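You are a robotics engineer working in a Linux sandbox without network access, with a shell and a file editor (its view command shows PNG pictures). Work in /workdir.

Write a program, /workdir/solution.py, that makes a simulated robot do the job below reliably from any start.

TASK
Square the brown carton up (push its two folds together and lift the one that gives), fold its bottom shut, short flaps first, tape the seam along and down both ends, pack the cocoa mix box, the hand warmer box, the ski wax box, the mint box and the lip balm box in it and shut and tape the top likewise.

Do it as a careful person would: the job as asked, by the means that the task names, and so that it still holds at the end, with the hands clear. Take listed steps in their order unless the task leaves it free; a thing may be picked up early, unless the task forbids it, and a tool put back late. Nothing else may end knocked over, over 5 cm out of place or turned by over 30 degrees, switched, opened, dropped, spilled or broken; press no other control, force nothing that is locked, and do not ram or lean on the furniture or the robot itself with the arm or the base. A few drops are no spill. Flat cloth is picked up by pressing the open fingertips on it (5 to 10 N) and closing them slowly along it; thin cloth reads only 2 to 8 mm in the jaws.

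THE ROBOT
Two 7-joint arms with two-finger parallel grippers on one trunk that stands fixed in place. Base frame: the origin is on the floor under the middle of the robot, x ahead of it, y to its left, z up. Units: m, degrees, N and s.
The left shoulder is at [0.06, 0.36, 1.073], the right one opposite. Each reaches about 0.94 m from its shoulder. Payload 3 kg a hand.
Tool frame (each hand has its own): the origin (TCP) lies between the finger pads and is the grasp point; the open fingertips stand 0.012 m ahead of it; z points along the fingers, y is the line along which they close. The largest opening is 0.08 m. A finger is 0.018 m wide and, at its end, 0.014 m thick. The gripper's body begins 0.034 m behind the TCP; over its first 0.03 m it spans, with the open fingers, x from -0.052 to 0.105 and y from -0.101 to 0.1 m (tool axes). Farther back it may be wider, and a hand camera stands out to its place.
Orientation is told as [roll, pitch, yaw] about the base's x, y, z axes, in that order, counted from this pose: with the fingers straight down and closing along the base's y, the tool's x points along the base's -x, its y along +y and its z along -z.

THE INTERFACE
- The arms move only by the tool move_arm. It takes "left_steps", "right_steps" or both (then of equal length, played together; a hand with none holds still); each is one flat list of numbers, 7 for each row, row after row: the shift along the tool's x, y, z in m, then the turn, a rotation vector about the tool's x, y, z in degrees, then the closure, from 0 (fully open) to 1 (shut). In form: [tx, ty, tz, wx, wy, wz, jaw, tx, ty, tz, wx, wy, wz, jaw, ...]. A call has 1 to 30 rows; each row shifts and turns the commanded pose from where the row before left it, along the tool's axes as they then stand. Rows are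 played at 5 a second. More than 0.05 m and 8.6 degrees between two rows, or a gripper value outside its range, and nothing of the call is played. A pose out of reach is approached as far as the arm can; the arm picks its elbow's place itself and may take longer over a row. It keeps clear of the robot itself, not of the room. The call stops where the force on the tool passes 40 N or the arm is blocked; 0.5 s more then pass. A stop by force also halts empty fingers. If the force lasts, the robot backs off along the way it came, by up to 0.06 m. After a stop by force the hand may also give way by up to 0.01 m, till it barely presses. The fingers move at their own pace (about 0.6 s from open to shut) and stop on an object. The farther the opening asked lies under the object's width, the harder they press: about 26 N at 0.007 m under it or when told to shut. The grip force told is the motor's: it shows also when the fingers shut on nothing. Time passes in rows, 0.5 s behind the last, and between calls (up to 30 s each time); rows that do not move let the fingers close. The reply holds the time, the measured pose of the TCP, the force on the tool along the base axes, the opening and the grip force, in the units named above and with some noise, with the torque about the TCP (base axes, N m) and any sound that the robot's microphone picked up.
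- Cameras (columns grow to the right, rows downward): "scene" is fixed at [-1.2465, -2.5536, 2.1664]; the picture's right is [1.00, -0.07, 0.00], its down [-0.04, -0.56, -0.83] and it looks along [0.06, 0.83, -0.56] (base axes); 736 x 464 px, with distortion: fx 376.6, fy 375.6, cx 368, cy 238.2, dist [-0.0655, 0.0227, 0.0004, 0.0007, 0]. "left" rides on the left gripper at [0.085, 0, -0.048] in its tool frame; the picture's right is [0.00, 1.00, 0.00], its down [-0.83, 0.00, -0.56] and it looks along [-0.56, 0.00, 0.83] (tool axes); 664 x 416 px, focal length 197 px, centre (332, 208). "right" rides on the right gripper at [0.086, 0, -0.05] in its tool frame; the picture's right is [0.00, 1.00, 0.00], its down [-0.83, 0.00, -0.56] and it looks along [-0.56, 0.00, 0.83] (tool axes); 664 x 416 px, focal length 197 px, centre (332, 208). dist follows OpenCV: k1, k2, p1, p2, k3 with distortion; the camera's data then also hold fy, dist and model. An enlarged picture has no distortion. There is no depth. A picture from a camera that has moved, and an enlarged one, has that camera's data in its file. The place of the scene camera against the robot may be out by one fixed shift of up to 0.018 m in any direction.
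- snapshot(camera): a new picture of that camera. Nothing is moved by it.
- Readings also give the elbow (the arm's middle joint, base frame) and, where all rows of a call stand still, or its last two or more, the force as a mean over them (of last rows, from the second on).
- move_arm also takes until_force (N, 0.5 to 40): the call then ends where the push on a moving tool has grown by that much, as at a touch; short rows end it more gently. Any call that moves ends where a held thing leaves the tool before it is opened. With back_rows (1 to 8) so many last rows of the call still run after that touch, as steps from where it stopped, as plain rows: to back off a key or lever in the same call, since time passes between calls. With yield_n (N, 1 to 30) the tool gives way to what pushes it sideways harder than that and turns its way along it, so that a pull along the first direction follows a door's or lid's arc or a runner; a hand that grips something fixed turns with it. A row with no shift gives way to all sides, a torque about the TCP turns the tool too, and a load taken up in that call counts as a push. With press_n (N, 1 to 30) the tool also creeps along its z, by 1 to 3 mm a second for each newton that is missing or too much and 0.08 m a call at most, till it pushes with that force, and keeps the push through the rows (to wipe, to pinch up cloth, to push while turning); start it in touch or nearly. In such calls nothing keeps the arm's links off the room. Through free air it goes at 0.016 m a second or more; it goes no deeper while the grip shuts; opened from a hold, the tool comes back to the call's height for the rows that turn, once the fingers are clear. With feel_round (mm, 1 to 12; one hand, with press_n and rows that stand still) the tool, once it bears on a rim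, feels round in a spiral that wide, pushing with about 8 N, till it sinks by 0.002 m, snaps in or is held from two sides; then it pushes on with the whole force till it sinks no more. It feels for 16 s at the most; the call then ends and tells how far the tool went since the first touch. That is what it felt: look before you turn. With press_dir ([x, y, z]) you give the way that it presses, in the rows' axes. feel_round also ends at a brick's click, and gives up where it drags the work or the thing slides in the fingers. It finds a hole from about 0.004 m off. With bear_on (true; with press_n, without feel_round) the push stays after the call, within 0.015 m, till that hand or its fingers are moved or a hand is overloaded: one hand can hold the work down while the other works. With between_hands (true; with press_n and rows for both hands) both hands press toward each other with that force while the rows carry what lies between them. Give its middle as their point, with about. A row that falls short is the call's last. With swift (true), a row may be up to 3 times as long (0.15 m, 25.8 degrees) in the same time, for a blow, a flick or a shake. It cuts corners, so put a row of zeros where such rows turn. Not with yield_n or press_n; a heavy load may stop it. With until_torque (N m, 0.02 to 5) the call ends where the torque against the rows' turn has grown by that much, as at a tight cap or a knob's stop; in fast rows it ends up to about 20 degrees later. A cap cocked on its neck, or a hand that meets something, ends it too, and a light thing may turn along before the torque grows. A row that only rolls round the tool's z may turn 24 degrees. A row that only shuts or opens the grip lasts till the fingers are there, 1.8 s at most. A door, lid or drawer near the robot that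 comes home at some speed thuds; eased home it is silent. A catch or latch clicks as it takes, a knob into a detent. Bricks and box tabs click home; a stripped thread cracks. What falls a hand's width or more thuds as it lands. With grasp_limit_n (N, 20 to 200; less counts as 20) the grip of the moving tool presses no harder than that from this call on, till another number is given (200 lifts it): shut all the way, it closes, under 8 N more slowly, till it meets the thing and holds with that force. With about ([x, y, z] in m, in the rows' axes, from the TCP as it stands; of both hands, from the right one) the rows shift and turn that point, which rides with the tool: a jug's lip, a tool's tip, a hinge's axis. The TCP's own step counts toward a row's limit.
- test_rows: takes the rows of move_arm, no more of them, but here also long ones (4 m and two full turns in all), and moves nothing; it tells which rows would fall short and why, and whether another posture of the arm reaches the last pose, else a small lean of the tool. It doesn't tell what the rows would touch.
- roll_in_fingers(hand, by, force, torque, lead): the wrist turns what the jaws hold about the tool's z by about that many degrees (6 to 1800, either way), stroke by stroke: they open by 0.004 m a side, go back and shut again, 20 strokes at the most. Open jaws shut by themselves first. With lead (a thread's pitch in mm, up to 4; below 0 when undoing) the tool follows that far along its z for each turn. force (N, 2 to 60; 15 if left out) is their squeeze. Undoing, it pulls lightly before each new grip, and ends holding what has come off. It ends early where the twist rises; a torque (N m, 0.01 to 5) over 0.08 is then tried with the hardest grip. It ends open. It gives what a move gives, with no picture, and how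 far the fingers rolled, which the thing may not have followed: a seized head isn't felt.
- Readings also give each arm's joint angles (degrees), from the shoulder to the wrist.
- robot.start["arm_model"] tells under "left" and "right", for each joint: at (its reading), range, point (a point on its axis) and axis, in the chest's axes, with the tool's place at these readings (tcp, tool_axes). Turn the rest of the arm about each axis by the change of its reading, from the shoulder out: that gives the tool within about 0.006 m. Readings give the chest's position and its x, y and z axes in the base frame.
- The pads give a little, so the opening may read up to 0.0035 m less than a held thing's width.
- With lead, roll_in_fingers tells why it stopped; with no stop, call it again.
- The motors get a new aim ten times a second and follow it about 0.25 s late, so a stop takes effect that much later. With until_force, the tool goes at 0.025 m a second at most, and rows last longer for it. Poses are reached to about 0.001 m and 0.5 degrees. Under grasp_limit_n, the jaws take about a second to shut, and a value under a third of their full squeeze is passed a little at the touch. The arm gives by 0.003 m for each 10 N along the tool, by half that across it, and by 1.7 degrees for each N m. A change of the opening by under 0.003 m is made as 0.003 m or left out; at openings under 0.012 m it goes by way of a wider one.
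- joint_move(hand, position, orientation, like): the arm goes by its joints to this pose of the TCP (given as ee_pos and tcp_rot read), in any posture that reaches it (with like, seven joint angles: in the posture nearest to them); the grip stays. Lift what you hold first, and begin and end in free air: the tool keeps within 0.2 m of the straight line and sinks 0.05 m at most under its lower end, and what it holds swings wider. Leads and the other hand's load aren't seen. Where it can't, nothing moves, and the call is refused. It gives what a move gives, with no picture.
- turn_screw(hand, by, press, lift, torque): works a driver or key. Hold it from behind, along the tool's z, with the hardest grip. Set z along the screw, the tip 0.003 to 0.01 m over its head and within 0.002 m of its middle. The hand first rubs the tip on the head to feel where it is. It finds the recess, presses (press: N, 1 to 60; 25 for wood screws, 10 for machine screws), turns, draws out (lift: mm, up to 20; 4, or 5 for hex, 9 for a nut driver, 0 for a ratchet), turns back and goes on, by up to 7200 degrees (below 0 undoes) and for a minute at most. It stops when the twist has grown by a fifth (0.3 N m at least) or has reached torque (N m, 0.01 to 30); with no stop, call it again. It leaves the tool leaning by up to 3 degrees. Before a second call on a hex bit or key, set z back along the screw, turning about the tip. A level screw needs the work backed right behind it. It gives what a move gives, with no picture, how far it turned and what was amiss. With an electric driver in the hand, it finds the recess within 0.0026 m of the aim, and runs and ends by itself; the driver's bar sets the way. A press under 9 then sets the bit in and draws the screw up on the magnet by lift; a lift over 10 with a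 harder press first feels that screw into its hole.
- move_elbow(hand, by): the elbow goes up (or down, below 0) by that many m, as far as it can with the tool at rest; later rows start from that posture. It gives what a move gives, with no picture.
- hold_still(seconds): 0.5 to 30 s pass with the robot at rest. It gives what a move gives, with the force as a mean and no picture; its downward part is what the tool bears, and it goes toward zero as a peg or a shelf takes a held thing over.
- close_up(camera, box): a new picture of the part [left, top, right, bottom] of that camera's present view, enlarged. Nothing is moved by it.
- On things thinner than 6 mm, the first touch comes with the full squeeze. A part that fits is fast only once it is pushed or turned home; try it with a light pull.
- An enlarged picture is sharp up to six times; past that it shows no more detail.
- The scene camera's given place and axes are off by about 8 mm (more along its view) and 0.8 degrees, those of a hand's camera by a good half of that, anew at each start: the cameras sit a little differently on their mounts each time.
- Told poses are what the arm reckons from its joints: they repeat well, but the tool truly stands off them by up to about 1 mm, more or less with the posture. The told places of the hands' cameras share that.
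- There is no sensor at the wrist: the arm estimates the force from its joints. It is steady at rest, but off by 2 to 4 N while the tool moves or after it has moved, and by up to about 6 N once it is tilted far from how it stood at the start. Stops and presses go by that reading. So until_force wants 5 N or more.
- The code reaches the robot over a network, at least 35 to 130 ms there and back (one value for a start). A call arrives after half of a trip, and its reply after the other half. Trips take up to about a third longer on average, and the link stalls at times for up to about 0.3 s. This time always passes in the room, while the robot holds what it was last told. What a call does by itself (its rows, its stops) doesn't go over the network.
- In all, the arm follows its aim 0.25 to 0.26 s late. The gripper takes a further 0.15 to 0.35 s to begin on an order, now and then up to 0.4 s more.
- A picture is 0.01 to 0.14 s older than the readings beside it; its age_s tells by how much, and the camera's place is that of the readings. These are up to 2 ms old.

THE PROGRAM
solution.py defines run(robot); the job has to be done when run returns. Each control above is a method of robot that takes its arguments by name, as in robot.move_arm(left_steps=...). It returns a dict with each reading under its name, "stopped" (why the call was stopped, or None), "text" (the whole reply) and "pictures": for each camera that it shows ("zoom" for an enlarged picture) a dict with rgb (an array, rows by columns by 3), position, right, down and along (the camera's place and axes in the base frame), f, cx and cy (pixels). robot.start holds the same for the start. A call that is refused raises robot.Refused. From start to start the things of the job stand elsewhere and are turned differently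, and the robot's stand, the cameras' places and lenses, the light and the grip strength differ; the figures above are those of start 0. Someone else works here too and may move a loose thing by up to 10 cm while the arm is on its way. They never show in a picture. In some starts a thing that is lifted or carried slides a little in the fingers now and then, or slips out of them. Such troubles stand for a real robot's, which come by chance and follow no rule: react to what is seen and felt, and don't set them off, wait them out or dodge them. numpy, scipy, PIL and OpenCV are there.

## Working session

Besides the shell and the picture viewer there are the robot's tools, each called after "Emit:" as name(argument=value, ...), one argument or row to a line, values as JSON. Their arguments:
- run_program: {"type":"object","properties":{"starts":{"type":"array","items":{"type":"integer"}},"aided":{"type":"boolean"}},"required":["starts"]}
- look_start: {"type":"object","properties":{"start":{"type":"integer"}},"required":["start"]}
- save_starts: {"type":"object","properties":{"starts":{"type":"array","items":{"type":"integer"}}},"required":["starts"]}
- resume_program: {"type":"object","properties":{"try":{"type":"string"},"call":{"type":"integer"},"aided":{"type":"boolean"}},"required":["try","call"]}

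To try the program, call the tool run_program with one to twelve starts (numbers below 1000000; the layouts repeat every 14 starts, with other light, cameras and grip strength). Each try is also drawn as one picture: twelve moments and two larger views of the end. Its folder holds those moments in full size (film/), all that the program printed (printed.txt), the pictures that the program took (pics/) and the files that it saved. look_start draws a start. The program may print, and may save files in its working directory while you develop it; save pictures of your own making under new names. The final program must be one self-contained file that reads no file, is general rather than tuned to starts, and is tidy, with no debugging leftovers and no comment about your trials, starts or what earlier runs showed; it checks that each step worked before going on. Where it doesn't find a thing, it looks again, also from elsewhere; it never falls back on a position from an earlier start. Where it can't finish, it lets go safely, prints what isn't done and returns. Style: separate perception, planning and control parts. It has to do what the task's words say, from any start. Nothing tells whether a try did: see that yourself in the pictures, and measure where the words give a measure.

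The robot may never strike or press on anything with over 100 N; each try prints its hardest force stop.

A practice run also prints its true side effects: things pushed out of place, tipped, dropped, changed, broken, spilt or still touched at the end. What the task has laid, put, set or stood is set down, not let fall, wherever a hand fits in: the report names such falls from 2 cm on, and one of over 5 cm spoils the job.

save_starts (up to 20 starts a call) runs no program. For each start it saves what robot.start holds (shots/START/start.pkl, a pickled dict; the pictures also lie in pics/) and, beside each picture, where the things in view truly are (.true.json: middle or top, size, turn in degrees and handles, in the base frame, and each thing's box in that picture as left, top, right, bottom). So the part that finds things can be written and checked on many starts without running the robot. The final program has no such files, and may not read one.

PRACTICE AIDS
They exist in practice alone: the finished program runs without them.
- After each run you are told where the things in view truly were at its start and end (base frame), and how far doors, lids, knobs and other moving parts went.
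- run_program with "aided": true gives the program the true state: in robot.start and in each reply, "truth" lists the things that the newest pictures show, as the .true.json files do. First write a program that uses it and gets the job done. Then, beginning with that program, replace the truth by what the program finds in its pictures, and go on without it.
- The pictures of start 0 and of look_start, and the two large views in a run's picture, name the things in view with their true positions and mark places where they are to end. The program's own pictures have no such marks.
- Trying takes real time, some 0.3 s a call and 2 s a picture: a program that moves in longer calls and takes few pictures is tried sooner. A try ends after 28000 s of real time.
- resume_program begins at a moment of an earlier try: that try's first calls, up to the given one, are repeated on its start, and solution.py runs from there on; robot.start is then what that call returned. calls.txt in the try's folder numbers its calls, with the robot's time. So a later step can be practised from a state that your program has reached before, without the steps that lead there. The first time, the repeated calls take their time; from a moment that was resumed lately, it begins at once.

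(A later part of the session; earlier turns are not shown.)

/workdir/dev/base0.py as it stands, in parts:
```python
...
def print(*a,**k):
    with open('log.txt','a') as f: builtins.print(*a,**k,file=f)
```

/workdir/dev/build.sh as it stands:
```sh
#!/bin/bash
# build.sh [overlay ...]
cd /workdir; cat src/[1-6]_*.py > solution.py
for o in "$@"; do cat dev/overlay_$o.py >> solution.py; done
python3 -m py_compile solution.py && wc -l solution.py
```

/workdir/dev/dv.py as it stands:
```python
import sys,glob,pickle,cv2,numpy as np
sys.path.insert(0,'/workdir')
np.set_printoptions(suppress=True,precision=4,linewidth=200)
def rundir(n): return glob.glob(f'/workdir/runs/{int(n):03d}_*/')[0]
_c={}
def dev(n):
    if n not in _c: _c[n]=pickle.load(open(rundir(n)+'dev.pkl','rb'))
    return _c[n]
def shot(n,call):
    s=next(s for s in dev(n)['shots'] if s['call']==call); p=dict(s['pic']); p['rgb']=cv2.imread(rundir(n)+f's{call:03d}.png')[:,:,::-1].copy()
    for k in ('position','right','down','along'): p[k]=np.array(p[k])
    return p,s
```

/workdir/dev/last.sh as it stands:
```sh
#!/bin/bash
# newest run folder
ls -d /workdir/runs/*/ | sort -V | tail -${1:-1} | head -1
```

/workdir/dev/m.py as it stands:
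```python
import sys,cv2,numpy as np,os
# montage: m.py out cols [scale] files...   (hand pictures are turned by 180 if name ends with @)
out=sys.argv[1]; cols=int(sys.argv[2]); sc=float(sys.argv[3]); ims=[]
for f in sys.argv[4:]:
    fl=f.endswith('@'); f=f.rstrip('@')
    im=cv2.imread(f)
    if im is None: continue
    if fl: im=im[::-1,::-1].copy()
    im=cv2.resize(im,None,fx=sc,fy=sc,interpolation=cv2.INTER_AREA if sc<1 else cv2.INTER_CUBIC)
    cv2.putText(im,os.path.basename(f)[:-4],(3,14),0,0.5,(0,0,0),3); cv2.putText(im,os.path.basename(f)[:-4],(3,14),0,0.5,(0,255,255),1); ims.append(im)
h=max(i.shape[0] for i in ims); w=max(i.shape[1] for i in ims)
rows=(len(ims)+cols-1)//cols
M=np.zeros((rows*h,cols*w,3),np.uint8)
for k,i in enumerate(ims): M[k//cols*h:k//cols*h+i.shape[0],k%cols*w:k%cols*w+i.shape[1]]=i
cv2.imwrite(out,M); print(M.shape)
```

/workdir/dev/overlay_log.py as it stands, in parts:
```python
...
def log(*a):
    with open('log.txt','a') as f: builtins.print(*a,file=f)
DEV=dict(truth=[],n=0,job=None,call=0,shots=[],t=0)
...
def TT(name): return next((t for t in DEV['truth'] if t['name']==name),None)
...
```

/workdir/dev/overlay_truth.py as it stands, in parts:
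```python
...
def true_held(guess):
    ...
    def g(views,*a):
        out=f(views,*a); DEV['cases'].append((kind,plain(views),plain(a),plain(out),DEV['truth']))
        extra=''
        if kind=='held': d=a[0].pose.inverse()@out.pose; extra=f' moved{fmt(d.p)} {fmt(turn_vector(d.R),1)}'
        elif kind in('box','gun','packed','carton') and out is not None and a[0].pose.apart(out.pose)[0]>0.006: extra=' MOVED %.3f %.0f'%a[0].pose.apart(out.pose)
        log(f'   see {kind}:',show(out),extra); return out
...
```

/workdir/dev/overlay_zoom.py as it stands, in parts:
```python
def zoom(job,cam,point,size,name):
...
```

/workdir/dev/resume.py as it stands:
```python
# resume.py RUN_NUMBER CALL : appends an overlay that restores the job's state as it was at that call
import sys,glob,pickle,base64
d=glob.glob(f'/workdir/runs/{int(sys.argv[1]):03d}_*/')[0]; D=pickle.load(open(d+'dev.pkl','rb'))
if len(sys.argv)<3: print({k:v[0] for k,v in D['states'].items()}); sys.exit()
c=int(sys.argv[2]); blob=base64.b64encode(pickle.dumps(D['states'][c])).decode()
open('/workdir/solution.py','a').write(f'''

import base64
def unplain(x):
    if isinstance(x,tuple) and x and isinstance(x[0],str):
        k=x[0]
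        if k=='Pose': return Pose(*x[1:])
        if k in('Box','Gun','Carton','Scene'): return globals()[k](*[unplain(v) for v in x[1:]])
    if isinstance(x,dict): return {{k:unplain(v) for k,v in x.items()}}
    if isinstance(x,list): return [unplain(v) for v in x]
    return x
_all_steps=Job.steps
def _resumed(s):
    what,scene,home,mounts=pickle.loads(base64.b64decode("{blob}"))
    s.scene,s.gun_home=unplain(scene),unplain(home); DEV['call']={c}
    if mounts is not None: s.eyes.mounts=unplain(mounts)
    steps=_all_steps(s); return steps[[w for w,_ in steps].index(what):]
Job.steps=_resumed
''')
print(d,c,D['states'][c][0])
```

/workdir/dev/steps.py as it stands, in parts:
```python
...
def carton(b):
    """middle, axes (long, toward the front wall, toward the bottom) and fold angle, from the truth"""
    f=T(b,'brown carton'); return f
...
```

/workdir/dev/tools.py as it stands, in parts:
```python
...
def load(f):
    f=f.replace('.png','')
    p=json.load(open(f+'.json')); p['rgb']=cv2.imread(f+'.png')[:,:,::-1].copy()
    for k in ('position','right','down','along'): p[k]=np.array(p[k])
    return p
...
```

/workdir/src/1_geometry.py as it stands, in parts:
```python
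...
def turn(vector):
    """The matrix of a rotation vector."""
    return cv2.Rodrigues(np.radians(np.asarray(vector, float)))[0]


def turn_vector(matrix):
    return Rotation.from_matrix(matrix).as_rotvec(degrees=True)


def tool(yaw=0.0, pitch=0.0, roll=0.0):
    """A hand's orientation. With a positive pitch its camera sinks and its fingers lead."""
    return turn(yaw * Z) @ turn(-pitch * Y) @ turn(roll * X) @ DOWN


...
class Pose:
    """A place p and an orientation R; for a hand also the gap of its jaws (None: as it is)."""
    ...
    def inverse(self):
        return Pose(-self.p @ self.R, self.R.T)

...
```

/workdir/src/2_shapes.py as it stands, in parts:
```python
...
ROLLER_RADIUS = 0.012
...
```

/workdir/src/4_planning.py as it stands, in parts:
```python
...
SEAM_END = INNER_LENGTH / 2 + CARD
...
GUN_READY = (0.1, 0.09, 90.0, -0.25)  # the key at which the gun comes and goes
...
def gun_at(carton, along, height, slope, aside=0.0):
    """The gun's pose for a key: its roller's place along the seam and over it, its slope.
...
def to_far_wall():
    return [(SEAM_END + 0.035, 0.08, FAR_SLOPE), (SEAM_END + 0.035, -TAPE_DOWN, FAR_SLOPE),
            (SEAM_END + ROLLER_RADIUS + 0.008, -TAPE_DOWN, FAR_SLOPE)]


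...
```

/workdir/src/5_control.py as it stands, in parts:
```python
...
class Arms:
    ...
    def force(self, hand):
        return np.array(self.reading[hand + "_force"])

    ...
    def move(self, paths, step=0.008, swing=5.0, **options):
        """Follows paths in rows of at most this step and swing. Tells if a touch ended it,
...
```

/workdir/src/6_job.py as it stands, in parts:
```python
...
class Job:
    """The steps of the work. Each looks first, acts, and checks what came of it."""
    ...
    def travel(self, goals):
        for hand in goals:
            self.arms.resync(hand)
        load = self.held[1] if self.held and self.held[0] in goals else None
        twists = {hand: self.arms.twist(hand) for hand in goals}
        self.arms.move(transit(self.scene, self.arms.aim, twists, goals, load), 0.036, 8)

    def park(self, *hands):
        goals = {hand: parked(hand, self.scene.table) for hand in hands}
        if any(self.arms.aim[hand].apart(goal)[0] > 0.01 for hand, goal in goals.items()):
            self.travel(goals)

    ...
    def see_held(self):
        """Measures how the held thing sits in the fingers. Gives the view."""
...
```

View /workdir/v/a.png

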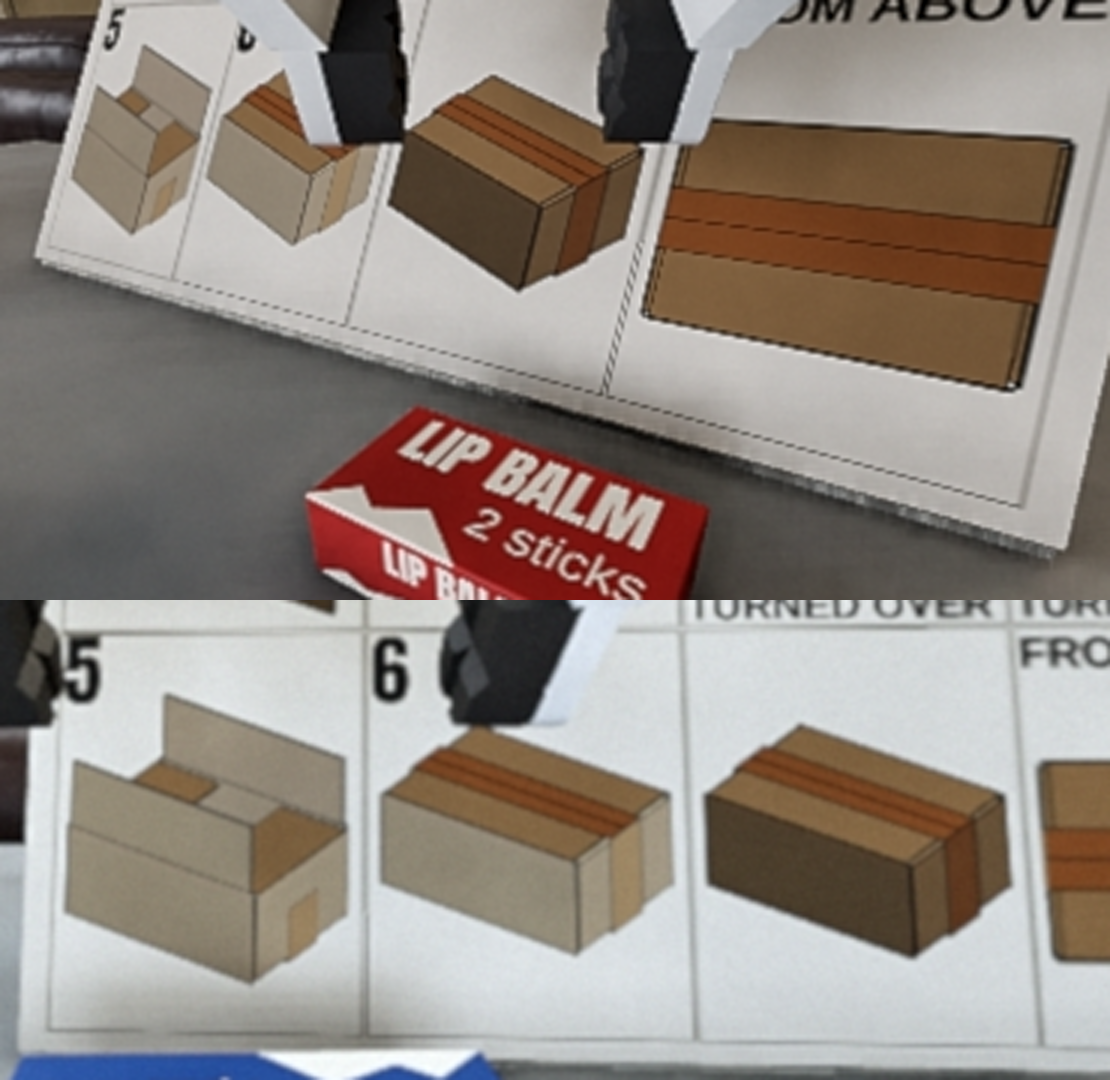

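```bash
cd /workdir; sed -n '/== square/,/take_hold/p' runs/051_start3/log.txt | grep "see \|==\|rms\|tape" | cut -c1-170 | head -40; echo; sed -n '/== square/,/TROUBLE/p' runs/051_start1/log.txt | grep "see carton\|==\|reach" | cut -c1-420 | head -20; echo;  sed -n '/== pack the cocoa/,/TROUBLE/p' runs/051_start9/log.txt | cut -c1-420 | head -20
```

```text
== square the carton up (call 43, t 74.7)
   see there: True 
   see carton: lying[694,-18,740] yaw9.4 skew-16.7 [1,1,0,0,0,1,0,0]  MOVED 0.037 0
== stand the carton bottom up (call 58, t 122.1)
   see there: True 
   see carton: standing[663,-61,740] yaw-15.0 skew0.3 [1,1,0,-1,1,1,0,0] 
== spread the long bottom flaps (call 72, t 149.2)
   see there: True 
   see carton: standing[662,-61,740] yaw-14.9 skew-0.1 [-73,-73,0,0,1,1,0,0] 
== fold the short bottom flaps (call 83, t 174.6)
   see there: True 
   see carton: standing[661,-61,740] yaw-14.6 skew-0.2 [-72,-73,59,61,1,1,0,0] 
== fold the long bottom flaps (call 94, t 202.4)
   see there: True 
   see carton: standing[655,-62,740] yaw-15.2 skew-2.2 [41,41,89,89,1,3,0,0]  MOVED 0.007 1
== tape the bottom (call 111, t 258.7)
   see there: True 
  116 t270.2 exp_tape>tape l[583,-42,934]F[-1,1,16]w54 l wall88 [678,11,866]165/90
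  117 t272.0 tape>travel r[564,-282,1090]F[0,0,-1]w80 l wall88 [678,11,866]165/90
   see carton: standing[655,-62,740] yaw-15.3 skew-2.3 [90,90,91,91,-3,3,0,0] 
   see gun: tape gun[886,-447,769] yaw2.0 tilt0 
  123 t278.0 tape>take_gun r[708,-420,773]F[-1,0,1]w48  [678,11,866]165/90
  124 t283.4 tape>take_gun r[708,-421,757]F[0,-1,0]w48 bB87 fB87 [678,11,866]165/90 stopped in row 24 (right hand): the force on the tool changed by as much as was asked;

== square the carton up (call 65, t 113.2)
   see carton: lying[697,-168,740] yaw-10.5 skew-17.0 [0,1,-1,0,0,1,-1,1]  MOVED 0.039 0
== stand the carton bottom up (call 80, t 159.3)
   see carton: standing[663,-60,740] yaw-15.1 skew1.6 [0,0,0,0,0,2,-1,0] 
== spread the long bottom flaps (call 94, t 186.2)
   see carton: standing[663,-57,740] yaw-14.5 skew0.2 [-74,-71,0,-1,1,2,-1,0] 
== fold the short bottom flaps (call 105, t 211.5)
  111 t221.1 attempt>fold_short l[570,-33,973]F[-4,2,2]w20 r[750,-79,976]F[2,-3,2]w20 bB-73 fB-74 lB34 rB30 [682,17,867]165/90 left hand out of reach, approached as far as the arm can: row 10 (row 10: the arm would meet the other arm; short by 0.005 m and 0.0 degrees)
TROUBLE fold the short bottom flaps the left arm cannot reach a pose

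== pack the cocoa mix box (call 239, t 524.8)
  240 t527.5 park>travel r[559,-400,1078]F[0,-1,2]w80 bT-74 fT-74 l wall88 [680,14,792]-17/90
  241 t534.7 approach>travel l[779,328,841]F[0,-1,0]w74 bT-74 fT-74 [680,14,792]-17/90
   see box: cocoa mix box[816,325,758] yaw175.0 tilt0 
  243 t535.5 approach_box>approach l[779,328,841]F[0,-1,0]w74 bT-74 fT-74 [680,14,792]-17/90
  244 t537.2 pack>take_box l[780,327,832]F[0,-1,0]w74 bT-74 fT-74 [680,14,792]-17/90 left hand out of reach, approached as far as the arm can: row 2 (row 2: joint 3, 7 at its end (1 is at the shoulder); short by 0.011 m and 1.0 degrees
TROUBLE pack the cocoa mix box the left arm cannot reach a pose
== pack the cocoa mix box (call 257, t 551.1)
  258 t552.8 park>travel r[560,-400,1079]F[2,-1,0]w80 bT-74 fT-74 l wall88 [680,14,792]-17/90
  259 t559.2 approach>travel l[781,329,843]F[0,0,1]w74 bT-74 fT-74 [680,14,792]-17/90
   see box: cocoa mix box[816,325,758] yaw175.0 tilt0 
  261 t560.0 approach_box>approach l[781,329,843]F[0,0,1]w74 bT-74 fT-74 [680,14,792]-17/90
  262 t561.1 pack>take_box l[782,328,824]F[0,1,-1]w74 bT-74 fT-74 [680,14,792]-17/90 left hand out of reach, approached as far as the arm can: row 3 (row 3: joint 3, 7 at its end (1 is at the shoulder); short by 0.011 m and 1.0 degrees
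TROUBLE pack the cocoa mix box the left arm cannot reach a pose
== pack the cocoa mix box (call 275, t 575.0)
  276 t576.8 park>travel r[560,-400,1080]F[1,0,0]w80 bT-74 fT-74 l wall88 [680,14,792]-17/90
  277 t583.2 approach>travel l[780,329,842]F[0,0,1]w74 bT-74 fT-74 [680,14,792]-17/90
   see box: cocoa mix box[816,325,758] yaw175.0 tilt0 
  279 t584.0 approach_box>approach l[780,329,842]F[0,0,1]w74 bT-74 fT-74 [680,14,792]-17/90
  280 t585.1 pack>take_box l[781,328,823]F[0,-1,1]w74 bT-74 fT-74 [680,14,792]-17/90 left hand out of reach, approached as far as the arm can: row 3 (row 3: joint 3, 7 at its end (1 is at the shoulder); short by 0.011 m and 1.0 degrees
```

```bash
cd /workdir; python3 - <<'E'
import pickle,numpy as np,glob
for d in ('051_start3','051_start6','050_start0','046_start5'):
    D=pickle.load(open(f'runs/{d}/dev.pkl','rb'))
    print(d,[(s['call'],s['reading']['right_grasp_force'],s['reading']['right_grip_width']) for s in D['shots'] if s['hand']=='right' and 0.018<s['reading']['right_grip_width']<0.026][:5])
E
awk -v a=213 -v b=245 '$1>=a && $1<=b && $2 ~ /^t/' runs/051_start3/log.txt | sed 's/lay_strip>//; s/w2[23]//' | cut -c1-110 | grep -v "l\[" | awk '{print $1,$3,$4,$5,$6,$7,$8,$9,$10}'; ls runs/051_start3/s1[3-9]*.png | tr '\n' ' '
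```

```text
051_start3 [(86, 0.0, 0.0201), (131, 20.1, 0.022), (169, 19.7, 0.022), (216, 19.9, 0.022), (250, 19.8, 0.022)]
051_start6 [(93, 0.2, 0.0198), (138, 38.5, 0.0221), (174, 38.1, 0.0221), (316, 0.0, 0.0198), (361, 37.9, 0.0221)]
050_start0 [(91, 0.1, 0.0203), (135, 25.8, 0.022), (170, 26.3, 0.022)]
046_start5 [(91, 0.1, 0.0205), (135, 26.8, 0.022), (151, 26.8, 0.022), (283, 0.1, 0.0198), (327, 26.7, 0.022)]
214 travel r[724,-324,1188]F[0,2,-4] l wall88 [679,12,866]165/90   
215 guide r[872,-104,1166]F[1,2,-5] l wall88 [679,12,866]165/90   
217 guide r[858,-101,1030]F[0,0,-4] l wall88 [679,12,866]165/90   
218 press r[857,-100,1030]F[0,0,-5] l wall88 [679,12,866]165/90   
219 press r[854,-100,1030]F[0,0,-4] l wall88 [679,12,866]165/90   
220 press r[853,-99,1029]F[0,0,-4] l wall88 [679,12,866]165/90   
221 press r[851,-99,1030]F[0,-1,-4] l wall88 [679,12,866]165/90   
222 press r[850,-98,1030]F[2,-2,-4] l wall88 [679,12,866]165/90   
223 press r[848,-97,1030]F[4,-2,-4] l wall88 [679,12,866]165/90   
224 guide r[845,-97,1040]F[2,-1,-5] l wall88 [679,12,866]165/90   
225 guide r[770,-78,1120]F[1,2,-2] bT2 l wall88 [679,12,866]165/90 heard: rip
226 guide r[766,-76,1121]F[1,1,-4] bT2 l wall88 [679,12,866]165/90  
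227 press r[766,-76,1119]F[0,2,-3] bT2 l wall88 [679,12,866]165/90  
228 press r[766,-76,1118]F[0,2,-3] bT2 l wall88 [679,12,866]165/90  
229 press r[766,-76,1116]F[0,2,-3] bT2 l wall88 [679,12,866]165/90  
230 press r[766,-76,1114]F[0,2,-2] bT2 l wall88 [679,12,866]165/90  
231 press r[766,-76,1114]F[1,2,3] bT2 l wall88 [679,12,866]165/90 heard: rip
232 press r[766,-76,1114]F[0,2,6] bT2 l wall88 [679,12,866]165/90  
233 guide r[668,-51,1114]F[1,0,5] bT2 l wall88 [679,11,866]165/90 heard: rip,
237 guide r[469,1,1089]F[1,1,0] l wall88 [679,12,866]165/90 heard: rip, rip,
238 guide r[389,22,1017]F[1,2,-3] l wall88 [679,12,866]165/90   
239 press r[391,21,1017]F[0,2,-4] l wall88 [679,12,866]165/90   
240 press r[393,21,1017]F[-1,2,-4] l wall88 [680,12,866]165/90   
241 press r[395,20,1017]F[-1,1,-4] l wall88 [680,12,866]165/90   
242 press r[396,20,1017]F[-3,2,-4] l wall88 [680,12,866]165/90   
243 press r[398,20,1017]F[-5,2,-3] l wall88 [680,12,866]165/90   
244 guide r[399,19,971]F[0,2,-4] l wall88 [680,12,866]165/90   
245 guide r[460,4,1025]F[-2,2,-3] l wall88 [680,12,866]165/90 heard: snap 
runs/051_start3/s131.png runs/051_start3/s169.png runs/051_start3/s174.png runs/051_start3/s176.png runs/051_start3/s177.png runs/051_start3/s180.png runs/051_start3/s183.png runs/051_start3/s187.png runs/051_start3/s188.png runs/051_start3/s189.png runs/051_start3/s190.png runs/051_start3/s192.png runs/051_start3/s193.png runs/051_start3/s195.png runs/051_start3/s196.png runs/051_start3/s199.png 
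```

```bash
cd /workdir; python3 - <<'E'
import pickle,numpy as np,glob
for d in ('051_start9',):
    D=pickle.load(open(f'runs/{d}/dev.pkl','rb'))
    print(d,[(s['call'],s['reading']['right_grasp_force'],s['reading']['right_grip_width']) for s in D['shots'] if s['hand']=='right' and 0.018<s['reading']['right_grip_width']<0.026][:5])
E
sed -n '/== tape the bottom/,/== tip/p' runs/051_start9/log.txt | grep "see carton\|lay_strip>\|see held" | sed 's/lay_strip>//; s/w2[23]//; s/\[6[0-9,]*866\]16[0-9]\/90//' | grep -v "l\[" | cut -c1-100; r=runs/051_start3; python3 dev/m.py v/a.png 2 1 $r/s180.png $r/s183.png
```

```text
051_start9 [(107, 0.0, 0.02), (152, 33.9, 0.0221), (186, 33.9, 0.0221)]
   see carton: standing[656,-68,739] yaw-15.1 skew-2.2 [89,89,90,90,2,3,-1,0] 
  150 t336.5 travel r[720,-332,1188]F[2,-2,0] bT4 
  151 t338.9 guide r[870,-113,1166]F[2,-4,0] bT4 
   see held: tape gun[799,-108,999] yaw166.9 tilt90  moved[0,-1,2] [0,-1,0]
  153 t342.5 guide r[857,-109,1028]F[3,-2,2] bT4 
  154 t343.9 press r[856,-108,1029]F[4,-3,1] bT4 
  155 t345.2 press r[854,-108,1028]F[4,-2,0] l wall88 
  156 t346.6 press r[852,-108,1028]F[4,-3,0] l wall88 
  157 t347.9 press r[850,-107,1028]F[4,-3,1] l wall88 
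  158 t349.3 press r[849,-107,1028]F[5,-3,1] l wall88 
  159 t350.6 press r[848,-106,1028]F[5,-3,0] l wall88 
  160 t351.9 press r[846,-106,1028]F[7,-4,1] l wall88 
  161 t353.5 guide r[843,-106,1038]F[7,-6,-1] bT4  heard: rip
  162 t360.1 guide r[770,-85,1117]F[4,-2,0] bT4  heard: rip, rip
  163 t360.8 guide r[766,-84,1118]F[4,-3,0] bT4 
  164 t362.1 press r[766,-84,1117]F[4,-3,1] bT4 
  165 t363.5 press r[766,-84,1116]F[2,-3,0] bT4 
  166 t364.8 press r[766,-84,1114]F[3,-3,1] bT4 
  167 t366.2 press r[766,-84,1113]F[3,-3,0] bT4 
  168 t367.5 press r[765,-84,1112]F[3,-3,4] bT4 
  169 t368.9 press r[766,-84,1112]F[3,-3,7] bT4 
  170 t373.1 guide r[668,-57,1112]F[5,-3,9] bT4  heard: rip, rip, rip
  174 t386.7 guide r[472,-4,1087]F[5,-4,6] l wall88  heard: rip, rip, rip, rip
  175 t390.6 guide r[392,17,1014]F[3,-3,0] l wall88  heard: rip
  176 t392.0 press r[394,17,1014]F[3,-3,0] l wall88 
  177 t393.3 press r[396,16,1014]F[3,-4,0] l wall88 
  178 t394.6 press r[397,16,1013]F[0,-3,0] l wall88 
  179 t396.0 press r[399,16,1014]F[-2,-3,0] l wall88 
  180 t398.8 guide r[400,15,968]F[-1,-2,3] l wall88  heard: rip
  181 t400.7 guide r[460,-2,1021]F[-5,-1,2] l wall88  heard: snap
  182 t404.2 guide r[427,6,1149]F[3,-3,0] l wall88 
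  183 t409.1 guide r[722,-331,1188]F[3,-1,0] l wall88 
   see held: tape gun[865,-491,820] yaw11.1 tilt0  moved[1,-1,1] [0,0,0]
   see carton: standing[658,-65,739] yaw-14.5 skew-2.3 [89,89,90,90,3,2,-1,0] 
(416, 1328, 3)
```

View /workdir/v/a.png

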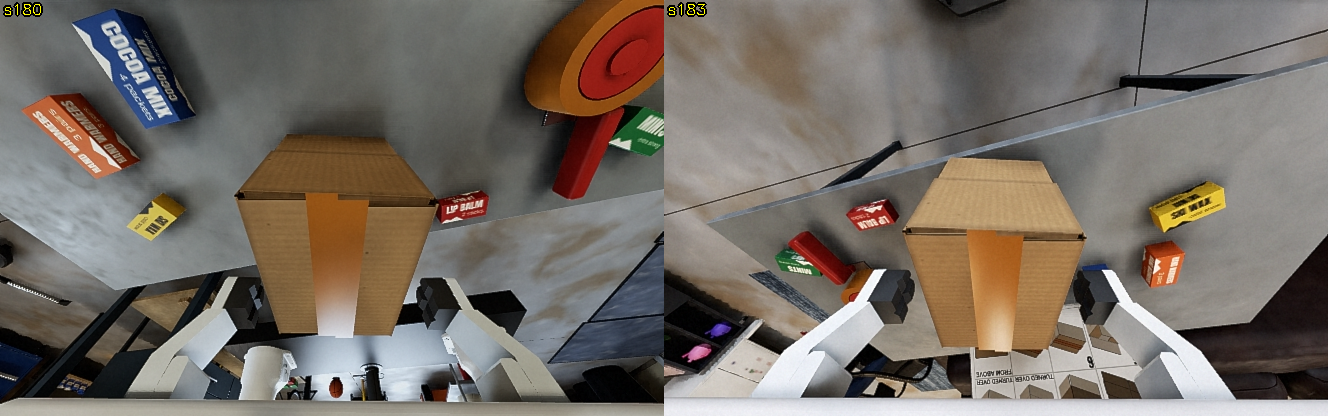

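```bash
cd /workdir; cat > dev/overlay_exp.py <<'E'


def exp_tape(self):
    arms=self.arms; g=self.scene.gun.pose
    self.park('left')
    for k,(pose,pt) in enumerate([(g@Pose((-0.1,0.03,0.12),tool(0,20),0.08),(-0.08,0.04,0)),(g@Pose((-0.06,-0.05,0.07),tool(90,30),0.08),(-0.08,0.02,0))]):
        self.travel({'right':pose}); zoom(self,'right',g@np.array(pt),0.13,f'g{k}')
    raise SystemExit
Job.tape=exp_tape
E
dev/build.sh log truth zoom exp; python3 dev/resume.py 51; sed -i 's/^d=glob.glob.*/a=sys.argv[1].split("_"); d=glob.glob(f"\/workdir\/runs\/{int(a[0]):03d}_"+("start"+a[1] if len(a)>1 else "*")+"\/")[0]; D=pickle.load(open(d+"dev.pkl","rb"))/' dev/resume.py; python3 dev/resume.py 51_3 111
python3 - <<'E'
p='/workdir/dev/dv.py'; s=open(p).read()
s=s.replace("def rundir(n): return glob.glob(f'/workdir/runs/{int(n):03d}_*/')[0]","def rundir(n):\n    a=str(n).split('_'); return glob.glob(f'/workdir/runs/{int(a[0]):03d}_'+('start'+a[1] if len(a)>1 else '*')+'/')[0]")
open(p,'w').write(s)
E
```

```text
1648 solution.py
{0: 'find the things', 16: 'make room for the carton', 64: 'square the carton up', 79: 'stand the carton bottom up', 93: 'spread the long bottom flaps', 104: 'fold the short bottom flaps', 115: 'fold the long bottom flaps', 132: 'tape the bottom', 200: 'tip the carton on its end', 214: 'stand the carton upright', 228: 'spread the long top flaps', 239: 'pack the cocoa mix box', 257: 'pack the cocoa mix box', 275: 'pack the cocoa mix box', 293: 'pack the cocoa mix box'}
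/workdir/runs/051_start3/ 111 tape the bottom
```

Emit:
resume_program(
  try="051_start3",
  call=111,
  aided=true,
)

```text
start 3: the program ran to its end; ended at 269 s after 7 calls; force stops 0; side effects: none; picture: runs/052_start3/film.png
truly, at the start (base frame, m): brown carton middle [0.679, 0.067, 0.742], turned -81.0 degrees; cocoa mix box middle [0.898, 0.119, 0.758], turned 177.0 degrees; brown carton inside top [0.635, 0.06, 0.818], turned -81.0 degrees; hand warmer box middle [0.858, 0.254, 0.758], turned 3.0 degrees; ski wax box middle [0.712, 0.27, 0.754], turned 112.0 degrees; mint box middle [0.772, -0.265, 0.752], turned 131.0 degrees; lip balm box middle [0.588, -0.274, 0.751], turned -33.0 degrees; brown carton back bottom flap middle [0.615, -0.095, 0.751], turned to 0.0 degrees (shut 90.0, open 0.0); brown carton back wall middle [0.703, -0.081, 0.751], turned to 178.0 degrees (shut 90.0, open 0.0); brown carton left bottom flap middle [0.59, 0.088, 0.748], turned to 0.0 degrees (shut 90.0, open 0.0); brown carton left wall middle [0.673, 0.102, 0.748], turned to 2.0 degrees (shut 90.0, open 0.0); brown carton front bottom flap middle [0.591, 0.053, 0.742], turned to 0.0 degrees (shut 90.0, open 0.0); brown carton back top flap middle [0.791, -0.066, 0.751], turned to 0.0 degrees (shut 90.0, open 0.0); red tape gun middle [0.743, -0.401, 0.769], turned 2.0 degrees; brown carton left top flap middle [0.757, 0.116, 0.748], turned to 0.0 degrees (shut 90.0, open 0.0); brown carton front top flap middle [0.767, 0.082, 0.742], turned to 0.0 degrees (shut 90.0, open 0.0)
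truly, at the end (base frame, m): brown carton middle [0.678, 0.011, 0.866], turned 165.0 degrees; cocoa mix box middle [0.898, 0.119, 0.758], turned 177.0 degrees; brown carton inside top [0.657, -0.063, 0.911], turned 165.0 degrees; hand warmer box middle [0.858, 0.254, 0.758], turned 3.0 degrees; ski wax box middle [0.712, 0.27, 0.754], turned 112.0 degrees; mint box middle [0.665, -0.5, 0.752], turned -120.0 degrees; lip balm box middle [0.591, -0.275, 0.751], turned -89.0 degrees; red tape gun middle [0.743, -0.401, 0.769], turned 2.0 degrees; brown carton front bottom flap middle [0.671, -0.013, 0.946], turned to 40.8 degrees (shut 90.0, open 0.0); brown carton left wall middle [0.763, -0.092, 0.866], turned to 87.8 degrees (shut 90.0, open 0.0); brown carton back wall middle [0.632, -0.135, 0.866], turned to 92.2 degrees (shut 90.0, open 0.0); brown carton left top flap middle [0.763, -0.092, 0.782], turned to 0.0 degrees (shut 90.0, open 0.0); brown carton back top flap middle [0.632, -0.134, 0.778], turned to 1.6 degrees (shut 90.0, open 0.0); brown carton back bottom flap middle [0.638, -0.112, 0.946], turned to 39.9 degrees (shut 90.0, open 0.0); brown carton front top flap middle [0.677, 0.011, 0.778], turned to 1.0 degrees (shut 90.0, open 0.0); brown carton left bottom flap middle [0.726, -0.08, 0.914], turned to 88.3 degrees (shut 90.0, open 0.0)
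truly, parts that move: brown carton back bottom flap turns from 90 (shut) to 0 (open) degrees: 0 at the start, -123.4 to 90.3 on the way, 39.9 at the end; brown carton back wall turns from 90 (shut) to 0 (open) degrees: 178 at the start, 45 to 178 on the way, 92.2 at the end; brown carton left bottom flap turns from 90 (shut) to 0 (open) degrees: 0 at the start, 0 to 100 on the way, 88.3 at the end; brown carton left wall turns from 90 (shut) to 0 (open) degrees: 2 at the start, 2 to 135 on the way, 87.8 at the end; brown carton front bottom flap turns from 90 (shut) to 0 (open) degrees: 0 at the start, -121.5 to 90.4 on the way, 40.8 at the end; brown carton back top flap turns from 90 (shut) to 0 (open) degrees: 0 at the start, -2.2 to 4.5 on the way, 1.6 at the end; brown carton left top flap turns from 90 (shut) to 0 (open) degrees: 0 at the start, 0 to 0 on the way, 0 at the end; brown carton front top flap turns from 90 (shut) to 0 (open) degrees: 0 at the start, -1.1 to 1 on the way, 1 at the end
```

```bash
cd /workdir; python3 dev/m.py v/a.png 2 1 runs/052_start3/g0.png runs/052_start3/g1.png
```

```text
(416, 1328, 3)
```

View /workdir/v/a.png

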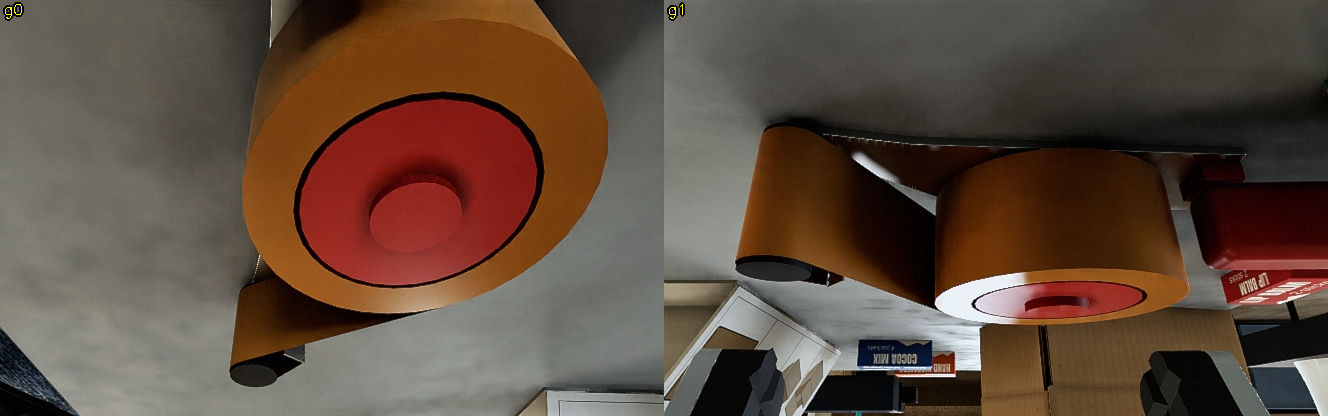

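```bash
cd /workdir; cat > dev/overlay_exp.py <<'E'


def exp_strip(self,carton):
    arms=self.arms; forward=carton.pose.R@X
    def hand_at(key): return gun_at(carton,*key)@self.held[1].pose.inverse()
    def probe(key,d,n,label):
        start=hand_at(key); arms.move({'right':[start]},0.012); self.see_held(); start=hand_at(key); arms.move({'right':[start]*3}); f0=arms.force('right'); t0=np.array(arms.reading['right_ft_torque']); out=[]
        for k in range(1,n):
            arms.heard=''; arms.move({'right':[start+0.0015*k*d]*4}); p=arms.pose('right'); g=true_held(replace(self.held[1],pose=p@self.held[1].pose)); rel=(p@self.held[1].pose).inverse()@g.pose
            out.append(f"{k*1.5:.1f}:F{-(arms.force('right')-f0)@d:.1f} T{(np.array(arms.reading['right_ft_torque'])-t0)@carton.pose.R@Y:.2f} w{p.gap*1000:.1f} piv{turn_vector(rel.R)[2]:.1f} c{(np.array(TT('brown carton')['centre'])@d*1000)%100 if TT('brown carton') else 0:.0f} {arms.heard[7:]}")
        log('PROBE',label,'\n   '+'\n   '.join(out)); arms.move({'right':[start]},0.005)
    self.travel({'right':hand_at(GUN_READY)})
    arms.move({'right':[hand_at(to_far_wall()[0])]},0.03); self.see_held()
    arms.move({'right':[hand_at(k) for k in to_far_wall()]},0.012)
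    probe((SEAM_END+ROLLER_RADIUS+0.006,-0.05,103),-forward,13,'far 103')
    DEV['q']=1
    for slope in (115,125,135):
        try: arms.move({'right':[hand_at((SEAM_END+ROLLER_RADIUS+0.006,-0.05,slope))]},0.012); good=slope
        except Trouble as t: log('no',slope,t); break
    DEV['q']=0
    probe((SEAM_END+ROLLER_RADIUS+0.006,-0.05,good),-forward,11,f'far {good}')
    raise SystemExit
Job.lay_strip=exp_strip
E
dev/build.sh log truth zoom exp; python3 dev/resume.py 51_3 111
```

```text
1662 solution.py
/workdir/runs/051_start3/ 111 tape the bottom
```

Emit:
resume_program(
  try="051_start3",
  call=111,
  aided=true,
)

```text
start 3: the program ran to its end; ended at 340 s after 53 calls; force stops 0; side effects: parcel back bottom is still touched; parcel front bottom is still touched; parcel gun is still touched; picture: runs/053_start3/film.png
truly, at the start (base frame, m): brown carton middle [0.679, 0.067, 0.742], turned -81.0 degrees; cocoa mix box middle [0.898, 0.119, 0.758], turned 177.0 degrees; brown carton inside top [0.635, 0.06, 0.818], turned -81.0 degrees; hand warmer box middle [0.858, 0.254, 0.758], turned 3.0 degrees; ski wax box middle [0.712, 0.27, 0.754], turned 112.0 degrees; mint box middle [0.772, -0.265, 0.752], turned 131.0 degrees; lip balm box middle [0.588, -0.274, 0.751], turned -33.0 degrees; brown carton back bottom flap middle [0.615, -0.095, 0.751], turned to 0.0 degrees (shut 90.0, open 0.0); brown carton back wall middle [0.703, -0.081, 0.751], turned to 178.0 degrees (shut 90.0, open 0.0); brown carton left bottom flap middle [0.59, 0.088, 0.748], turned to 0.0 degrees (shut 90.0, open 0.0); brown carton left wall middle [0.673, 0.102, 0.748], turned to 2.0 degrees (shut 90.0, open 0.0); brown carton front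 bottom flap middle [0.591, 0.053, 0.742], turned to 0.0 degrees (shut 90.0, open 0.0); brown carton back top flap middle [0.791, -0.066, 0.751], turned to 0.0 degrees (shut 90.0, open 0.0); red tape gun middle [0.743, -0.401, 0.769], turned 2.0 degrees; brown carton left top flap middle [0.757, 0.116, 0.748], turned to 0.0 degrees (shut 90.0, open 0.0); brown carton front top flap middle [0.767, 0.082, 0.742], turned to 0.0 degrees (shut 90.0, open 0.0)
truly, at the end (base frame, m): brown carton middle [0.678, 0.013, 0.866], turned 165.0 degrees; cocoa mix box middle [0.898, 0.119, 0.758], turned 177.0 degrees; brown carton inside top [0.658, -0.061, 0.911], turned 165.0 degrees; hand warmer box middle [0.858, 0.254, 0.758], turned 3.0 degrees; ski wax box middle [0.712, 0.27, 0.754], turned 112.0 degrees; mint box middle [0.665, -0.5, 0.752], turned -120.0 degrees; lip balm box middle [0.591, -0.275, 0.751], turned -89.0 degrees; brown carton right bottom flap middle [0.584, -0.042, 0.913], turned to 90.0 degrees (shut 90.0, open 0.0); red tape gun middle [0.884, -0.123, 0.975], turned 164.0 degrees; brown carton right wall middle [0.547, -0.031, 0.866], turned to 87.8 degrees (shut 90.0, open 0.0); brown carton back bottom flap middle [0.642, -0.097, 0.917], turned to 90.3 degrees (shut 90.0, open 0.0); brown carton front bottom flap middle [0.668, -0.024, 0.917], turned to 90.3 degrees (shut 90.0, open 0.0); brown carton back wall middle [0.632, -0.134, 0.866], turned to 92.2 degrees (shut 90.0, open 0.0); brown carton left bottom flap middle [0.726, -0.079, 0.913], turned to 90.0 degrees (shut 90.0, open 0.0); brown carton right top flap middle [0.547, -0.031, 0.782], turned to 0.1 degrees (shut 90.0, open 0.0); brown carton back top flap middle [0.632, -0.133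, 0.778], turned to 0.9 degrees (shut 90.0, open 0.0)
truly, parts that move: brown carton back bottom flap turns from 90 (shut) to 0 (open) degrees: 0 at the start, 0 to 90.3 on the way, 90.3 at the end; brown carton back wall turns from 90 (shut) to 0 (open) degrees: 178 at the start, 92.2 to 178 on the way, 92.2 at the end; brown carton left bottom flap turns from 90 (shut) to 0 (open) degrees: 0 at the start, 0 to 90 on the way, 90 at the end; brown carton left wall turns from 90 (shut) to 0 (open) degrees: 2 at the start, 2 to 87.8 on the way, 87.8 at the end; brown carton front bottom flap turns from 90 (shut) to 0 (open) degrees: 0 at the start, 0 to 90.3 on the way, 90.3 at the end; brown carton back top flap turns from 90 (shut) to 0 (open) degrees: 0 at the start, 0 to 1.6 on the way, 0.9 at the end; brown carton left top flap turns from 90 (shut) to 0 (open) degrees: 0 at the start, 0 to 0 on the way, 0 at the end; brown carton front top flap turns from 90 (shut) to 0 (open) degrees: 0 at the start, 0 to 1 on the way, 1 at the end
```

```bash
cd /workdir; d=$(dev/last.sh); grep -A13 "PROBE" $d/log.txt | grep -v "^  [0-9]* t" | cut -c1-100; grep " q\[\|^no" $d/log.txt | cut -c1-300
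```

```text
PROBE far 103 
   1.5:F0.4 T0.14 w22.0 piv0.0 c49 
   3.0:F-0.3 T0.01 w22.0 piv0.0 c49 
   4.5:F0.8 T0.11 w22.0 piv0.0 c49 
   6.0:F1.4 T-0.13 w22.0 piv0.0 c49 
   7.5:F2.1 T-0.02 w22.0 piv-0.0 c49 
   9.0:F3.6 T0.05 w22.0 piv-0.0 c49 
   10.5:F4.4 T-0.25 w22.0 piv-0.0 c49 
   12.0:F4.1 T-0.44 w22.0 piv0.0 c49 
   13.5:F4.1 T-0.22 w22.2 piv-0.0 c49 
   15.0:F4.7 T-0.33 w22.4 piv-0.0 c49 
   16.5:F4.3 T-0.29 w22.6 piv-0.0 c49 
   18.0:F4.5 T-0.20 w22.6 piv0.0 c49 
--
PROBE far 115 
   1.5:F0.2 T-0.00 w22.0 piv0.0 c49 
   3.0:F0.9 T-0.30 w22.0 piv-0.0 c49 
   4.5:F0.8 T-0.22 w22.0 piv-0.0 c49 
   6.0:F0.3 T-0.02 w22.0 piv-0.0 c49 
   7.5:F2.0 T-0.23 w22.0 piv0.0 c49 
   9.0:F3.7 T-0.45 w22.0 piv-0.0 c49 
   10.5:F4.4 T-0.45 w22.0 piv-0.0 c49 
   12.0:F4.2 T-0.47 w22.2 piv-0.0 c49 
   13.5:F5.4 T-0.53 w22.4 piv0.0 c49 
   15.0:F5.4 T-0.51 w22.6 piv0.0 c49 
END call 164 t 340.3 real 136 cpu 1
  149 t321.0 tape>exp_strip r[888,-110,1019]F[-1,1,-3]w22 q[-6,68,30,45,58,62,100]  [678,13,866]165/90
  150 t322.1 tape>exp_strip r[897,-113,1011]F[0,1,-4]w22 q[-2,79,30,25,53,68,111]  [678,13,866]165/90 right hand out of reach, approached as far as the arm can: row 2 (row 2: the arm is stretched; short by 0.008 m and 2.0 degrees)
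no 125 the right arm cannot reach a pose
```

```bash
cd /workdir; cat > dev/overlay_exp.py <<'E'


def exp_strip(self,carton):
    arms=self.arms; forward=carton.pose.R@X
    def hand_at(key,yaw=0):
        g=gun_at(carton,*key); return Pose(g.p,turn(yaw*Z)@g.R)@self.held[1].pose.inverse()
    def probe(key,yaw,d,n):
        start=hand_at(key,yaw); arms.move({'right':[start]},0.012); arms.move({'right':[start]*3}); f0=arms.force('right'); out=[]
        for k in range(2,n):
            arms.heard=''; arms.move({'right':[start+0.0015*k*d]*4}); p=arms.pose('right'); F=-(arms.force('right')-f0)@d
            out.append(f"{k*1.5:.1f}:F{F:.1f} w{p.gap*1000:.1f} {arms.heard[7:]}")
            if F>3.3 or arms.heard: break
        at=arms.aim['right']; heard=arms.heard
        for k in (1,2):
            arms.heard=''; arms.move({'right':[at+0.006*k*Z]*2},0.003);  out.append(f"roll F{-(arms.force('right')-f0)@d:.1f} w{arms.pose('right').gap*1000:.1f} {arms.heard[7:]}"); heard+=arms.heard
        log('PROBE',key,yaw,' | '.join(out)); arms.move({'right':[start]},0.005); return heard
    self.travel({'right':hand_at(GUN_READY)})
    arms.move({'right':[hand_at(to_far_wall()[0])]},0.03); self.see_held()
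    arms.move({'right':[hand_at(k) for k in to_far_wall()]},0.012)
    log('PROBE skew',carton.skew)
    for slope,yaw in ((103,0),(103,2.3),(103,-2.3),(103,-4.6),(115,0),(115,-2.3),(115,-4.6)):
        if probe((SEAM_END+ROLLER_RADIUS+0.006,-0.05,slope),yaw,-forward,12): break
    raise SystemExit
Job.lay_strip=exp_strip
E
dev/build.sh log truth zoom exp; python3 dev/resume.py 51_3 111
```

```text
1663 solution.py
/workdir/runs/051_start3/ 111 tape the bottom
```

Emit:
resume_program(
  try="051_start3",
  call=111,
  aided=true,
)

```text
start 3: the program ran to its end; ended at 390 s after 92 calls; force stops 0; side effects: parcel back bottom is still touched; parcel front bottom is still touched; parcel gun is still touched; picture: runs/054_start3/film.png
truly, at the start (base frame, m): brown carton middle [0.679, 0.067, 0.742], turned -81.0 degrees; cocoa mix box middle [0.898, 0.119, 0.758], turned 177.0 degrees; brown carton inside top [0.635, 0.06, 0.818], turned -81.0 degrees; hand warmer box middle [0.858, 0.254, 0.758], turned 3.0 degrees; ski wax box middle [0.712, 0.27, 0.754], turned 112.0 degrees; mint box middle [0.772, -0.265, 0.752], turned 131.0 degrees; lip balm box middle [0.588, -0.274, 0.751], turned -33.0 degrees; brown carton back bottom flap middle [0.615, -0.095, 0.751], turned to 0.0 degrees (shut 90.0, open 0.0); brown carton back wall middle [0.703, -0.081, 0.751], turned to 178.0 degrees (shut 90.0, open 0.0); brown carton left bottom flap middle [0.59, 0.088, 0.748], turned to 0.0 degrees (shut 90.0, open 0.0); brown carton left wall middle [0.673, 0.102, 0.748], turned to 2.0 degrees (shut 90.0, open 0.0); brown carton front bottom flap middle [0.591, 0.053, 0.742], turned to 0.0 degrees (shut 90.0, open 0.0); brown carton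 back top flap middle [0.791, -0.066, 0.751], turned to 0.0 degrees (shut 90.0, open 0.0); red tape gun middle [0.743, -0.401, 0.769], turned 2.0 degrees; brown carton left top flap middle [0.757, 0.116, 0.748], turned to 0.0 degrees (shut 90.0, open 0.0); brown carton front top flap middle [0.767, 0.082, 0.742], turned to 0.0 degrees (shut 90.0, open 0.0)
truly, at the end (base frame, m): brown carton middle [0.678, 0.013, 0.866], turned 165.0 degrees; cocoa mix box middle [0.898, 0.119, 0.758], turned 177.0 degrees; brown carton inside top [0.658, -0.061, 0.911], turned 165.0 degrees; hand warmer box middle [0.858, 0.254, 0.758], turned 3.0 degrees; ski wax box middle [0.712, 0.27, 0.754], turned 112.0 degrees; mint box middle [0.665, -0.5, 0.752], turned -120.0 degrees; lip balm box middle [0.591, -0.275, 0.751], turned -89.0 degrees; brown carton right bottom flap middle [0.584, -0.042, 0.913], turned to 90.0 degrees (shut 90.0, open 0.0); red tape gun middle [0.878, -0.13, 0.976], turned 160.0 degrees; brown carton right wall middle [0.547, -0.031, 0.866], turned to 87.8 degrees (shut 90.0, open 0.0); brown carton back bottom flap middle [0.642, -0.097, 0.917], turned to 90.3 degrees (shut 90.0, open 0.0); brown carton front bottom flap middle [0.668, -0.024, 0.917], turned to 90.3 degrees (shut 90.0, open 0.0); brown carton back wall middle [0.632, -0.134, 0.866], turned to 92.2 degrees (shut 90.0, open 0.0); brown carton right top flap middle [0.547, -0.031, 0.782], turned to 0.1 degrees (shut 90.0, open 0.0); brown carton back top flap middle [0.632, -0.133, 0.778], turned to 1.0 degrees (shut 90.0, open 0.0); brown carton left wall middle [0.763, -0.09, 0.866], turned to 87.8 degrees (shut 90.0, open 0.0)
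truly, parts that move: brown carton back bottom flap turns from 90 (shut) to 0 (open) degrees: 0 at the start, 0 to 90.3 on the way, 90.3 at the end; brown carton back wall turns from 90 (shut) to 0 (open) degrees: 178 at the start, 92.2 to 178 on the way, 92.2 at the end; brown carton left bottom flap turns from 90 (shut) to 0 (open) degrees: 0 at the start, 0 to 90 on the way, 89.9 at the end; brown carton left wall turns from 90 (shut) to 0 (open) degrees: 2 at the start, 2 to 87.8 on the way, 87.8 at the end; brown carton front bottom flap turns from 90 (shut) to 0 (open) degrees: 0 at the start, 0 to 90.3 on the way, 90.3 at the end; brown carton back top flap turns from 90 (shut) to 0 (open) degrees: 0 at the start, 0 to 1.6 on the way, 1 at the end; brown carton left top flap turns from 90 (shut) to 0 (open) degrees: 0 at the start, 0 to 0 on the way, 0 at the end; brown carton front top flap turns from 90 (shut) to 0 (open) degrees: 0 at the start, 0 to 1 on the way, 1 at the end
```

```bash
cd /workdir; d=$(dev/last.sh); grep "PROBE" $d/log.txt | cut -c1-300
```

```text
PROBE skew -2.0936704362339884
PROBE (0.13175, -0.05, 103) 0 3.0:F-0.3 w22.0  | 4.5:F-0.5 w22.0  | 6.0:F1.1 w22.0  | 7.5:F2.0 w22.0  | 9.0:F1.9 w22.2  | 10.5:F2.0 w22.2  | 12.0:F3.0 w22.4  | 13.5:F3.5 w22.6  | roll F2.7 w22.6  | roll F1.3 w22.6 
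PROBE (0.13175, -0.05, 103) 2.3 3.0:F0.1 w22.0  | 4.5:F1.9 w22.0  | 6.0:F4.2 w22.0  | roll F3.0 w22.0  | roll F3.0 w22.0 
PROBE (0.13175, -0.05, 103) -2.3 3.0:F0.4 w22.0  | 4.5:F0.9 w22.0  | 6.0:F2.1 w22.0  | 7.5:F3.3 w22.0  | roll F2.4 w22.0  | roll F0.9 w22.0 
PROBE (0.13175, -0.05, 103) -4.6 3.0:F0.7 w22.0  | 4.5:F3.2 w22.0  | 6.0:F4.0 w22.0  | roll F3.5 w22.0  | roll F4.8 w22.0 
PROBE (0.13175, -0.05, 115) 0 3.0:F0.1 w22.0  | 4.5:F1.5 w22.0  | 6.0:F2.8 w22.0  | 7.5:F2.0 w22.0  | 9.0:F2.0 w22.2  | 10.5:F2.4 w22.4  | 12.0:F3.3 w22.4  | 13.5:F3.1 w22.6  | 15.0:F2.4 w23.0  | 16.5:F2.2 w23.2  | roll F2.4 w23.2  | roll F2.4 w23.2 
PROBE (0.13175, -0.05, 115) -2.3 3.0:F0.8 w22.0  | 4.5:F1.2 w22.0  | 6.0:F3.2 w22.0  | 7.5:F4.3 w22.2  | roll F2.8 w22.2  | roll F2.2 w22.2 
PROBE (0.13175, -0.05, 115) -4.6 3.0:F0.1 w22.0  | 4.5:F1.8 w22.0  | 6.0:F3.2 w22.0  | 7.5:F3.4 w22.2  | roll F2.0 w22.2  | roll F2.0 w22.2 
```

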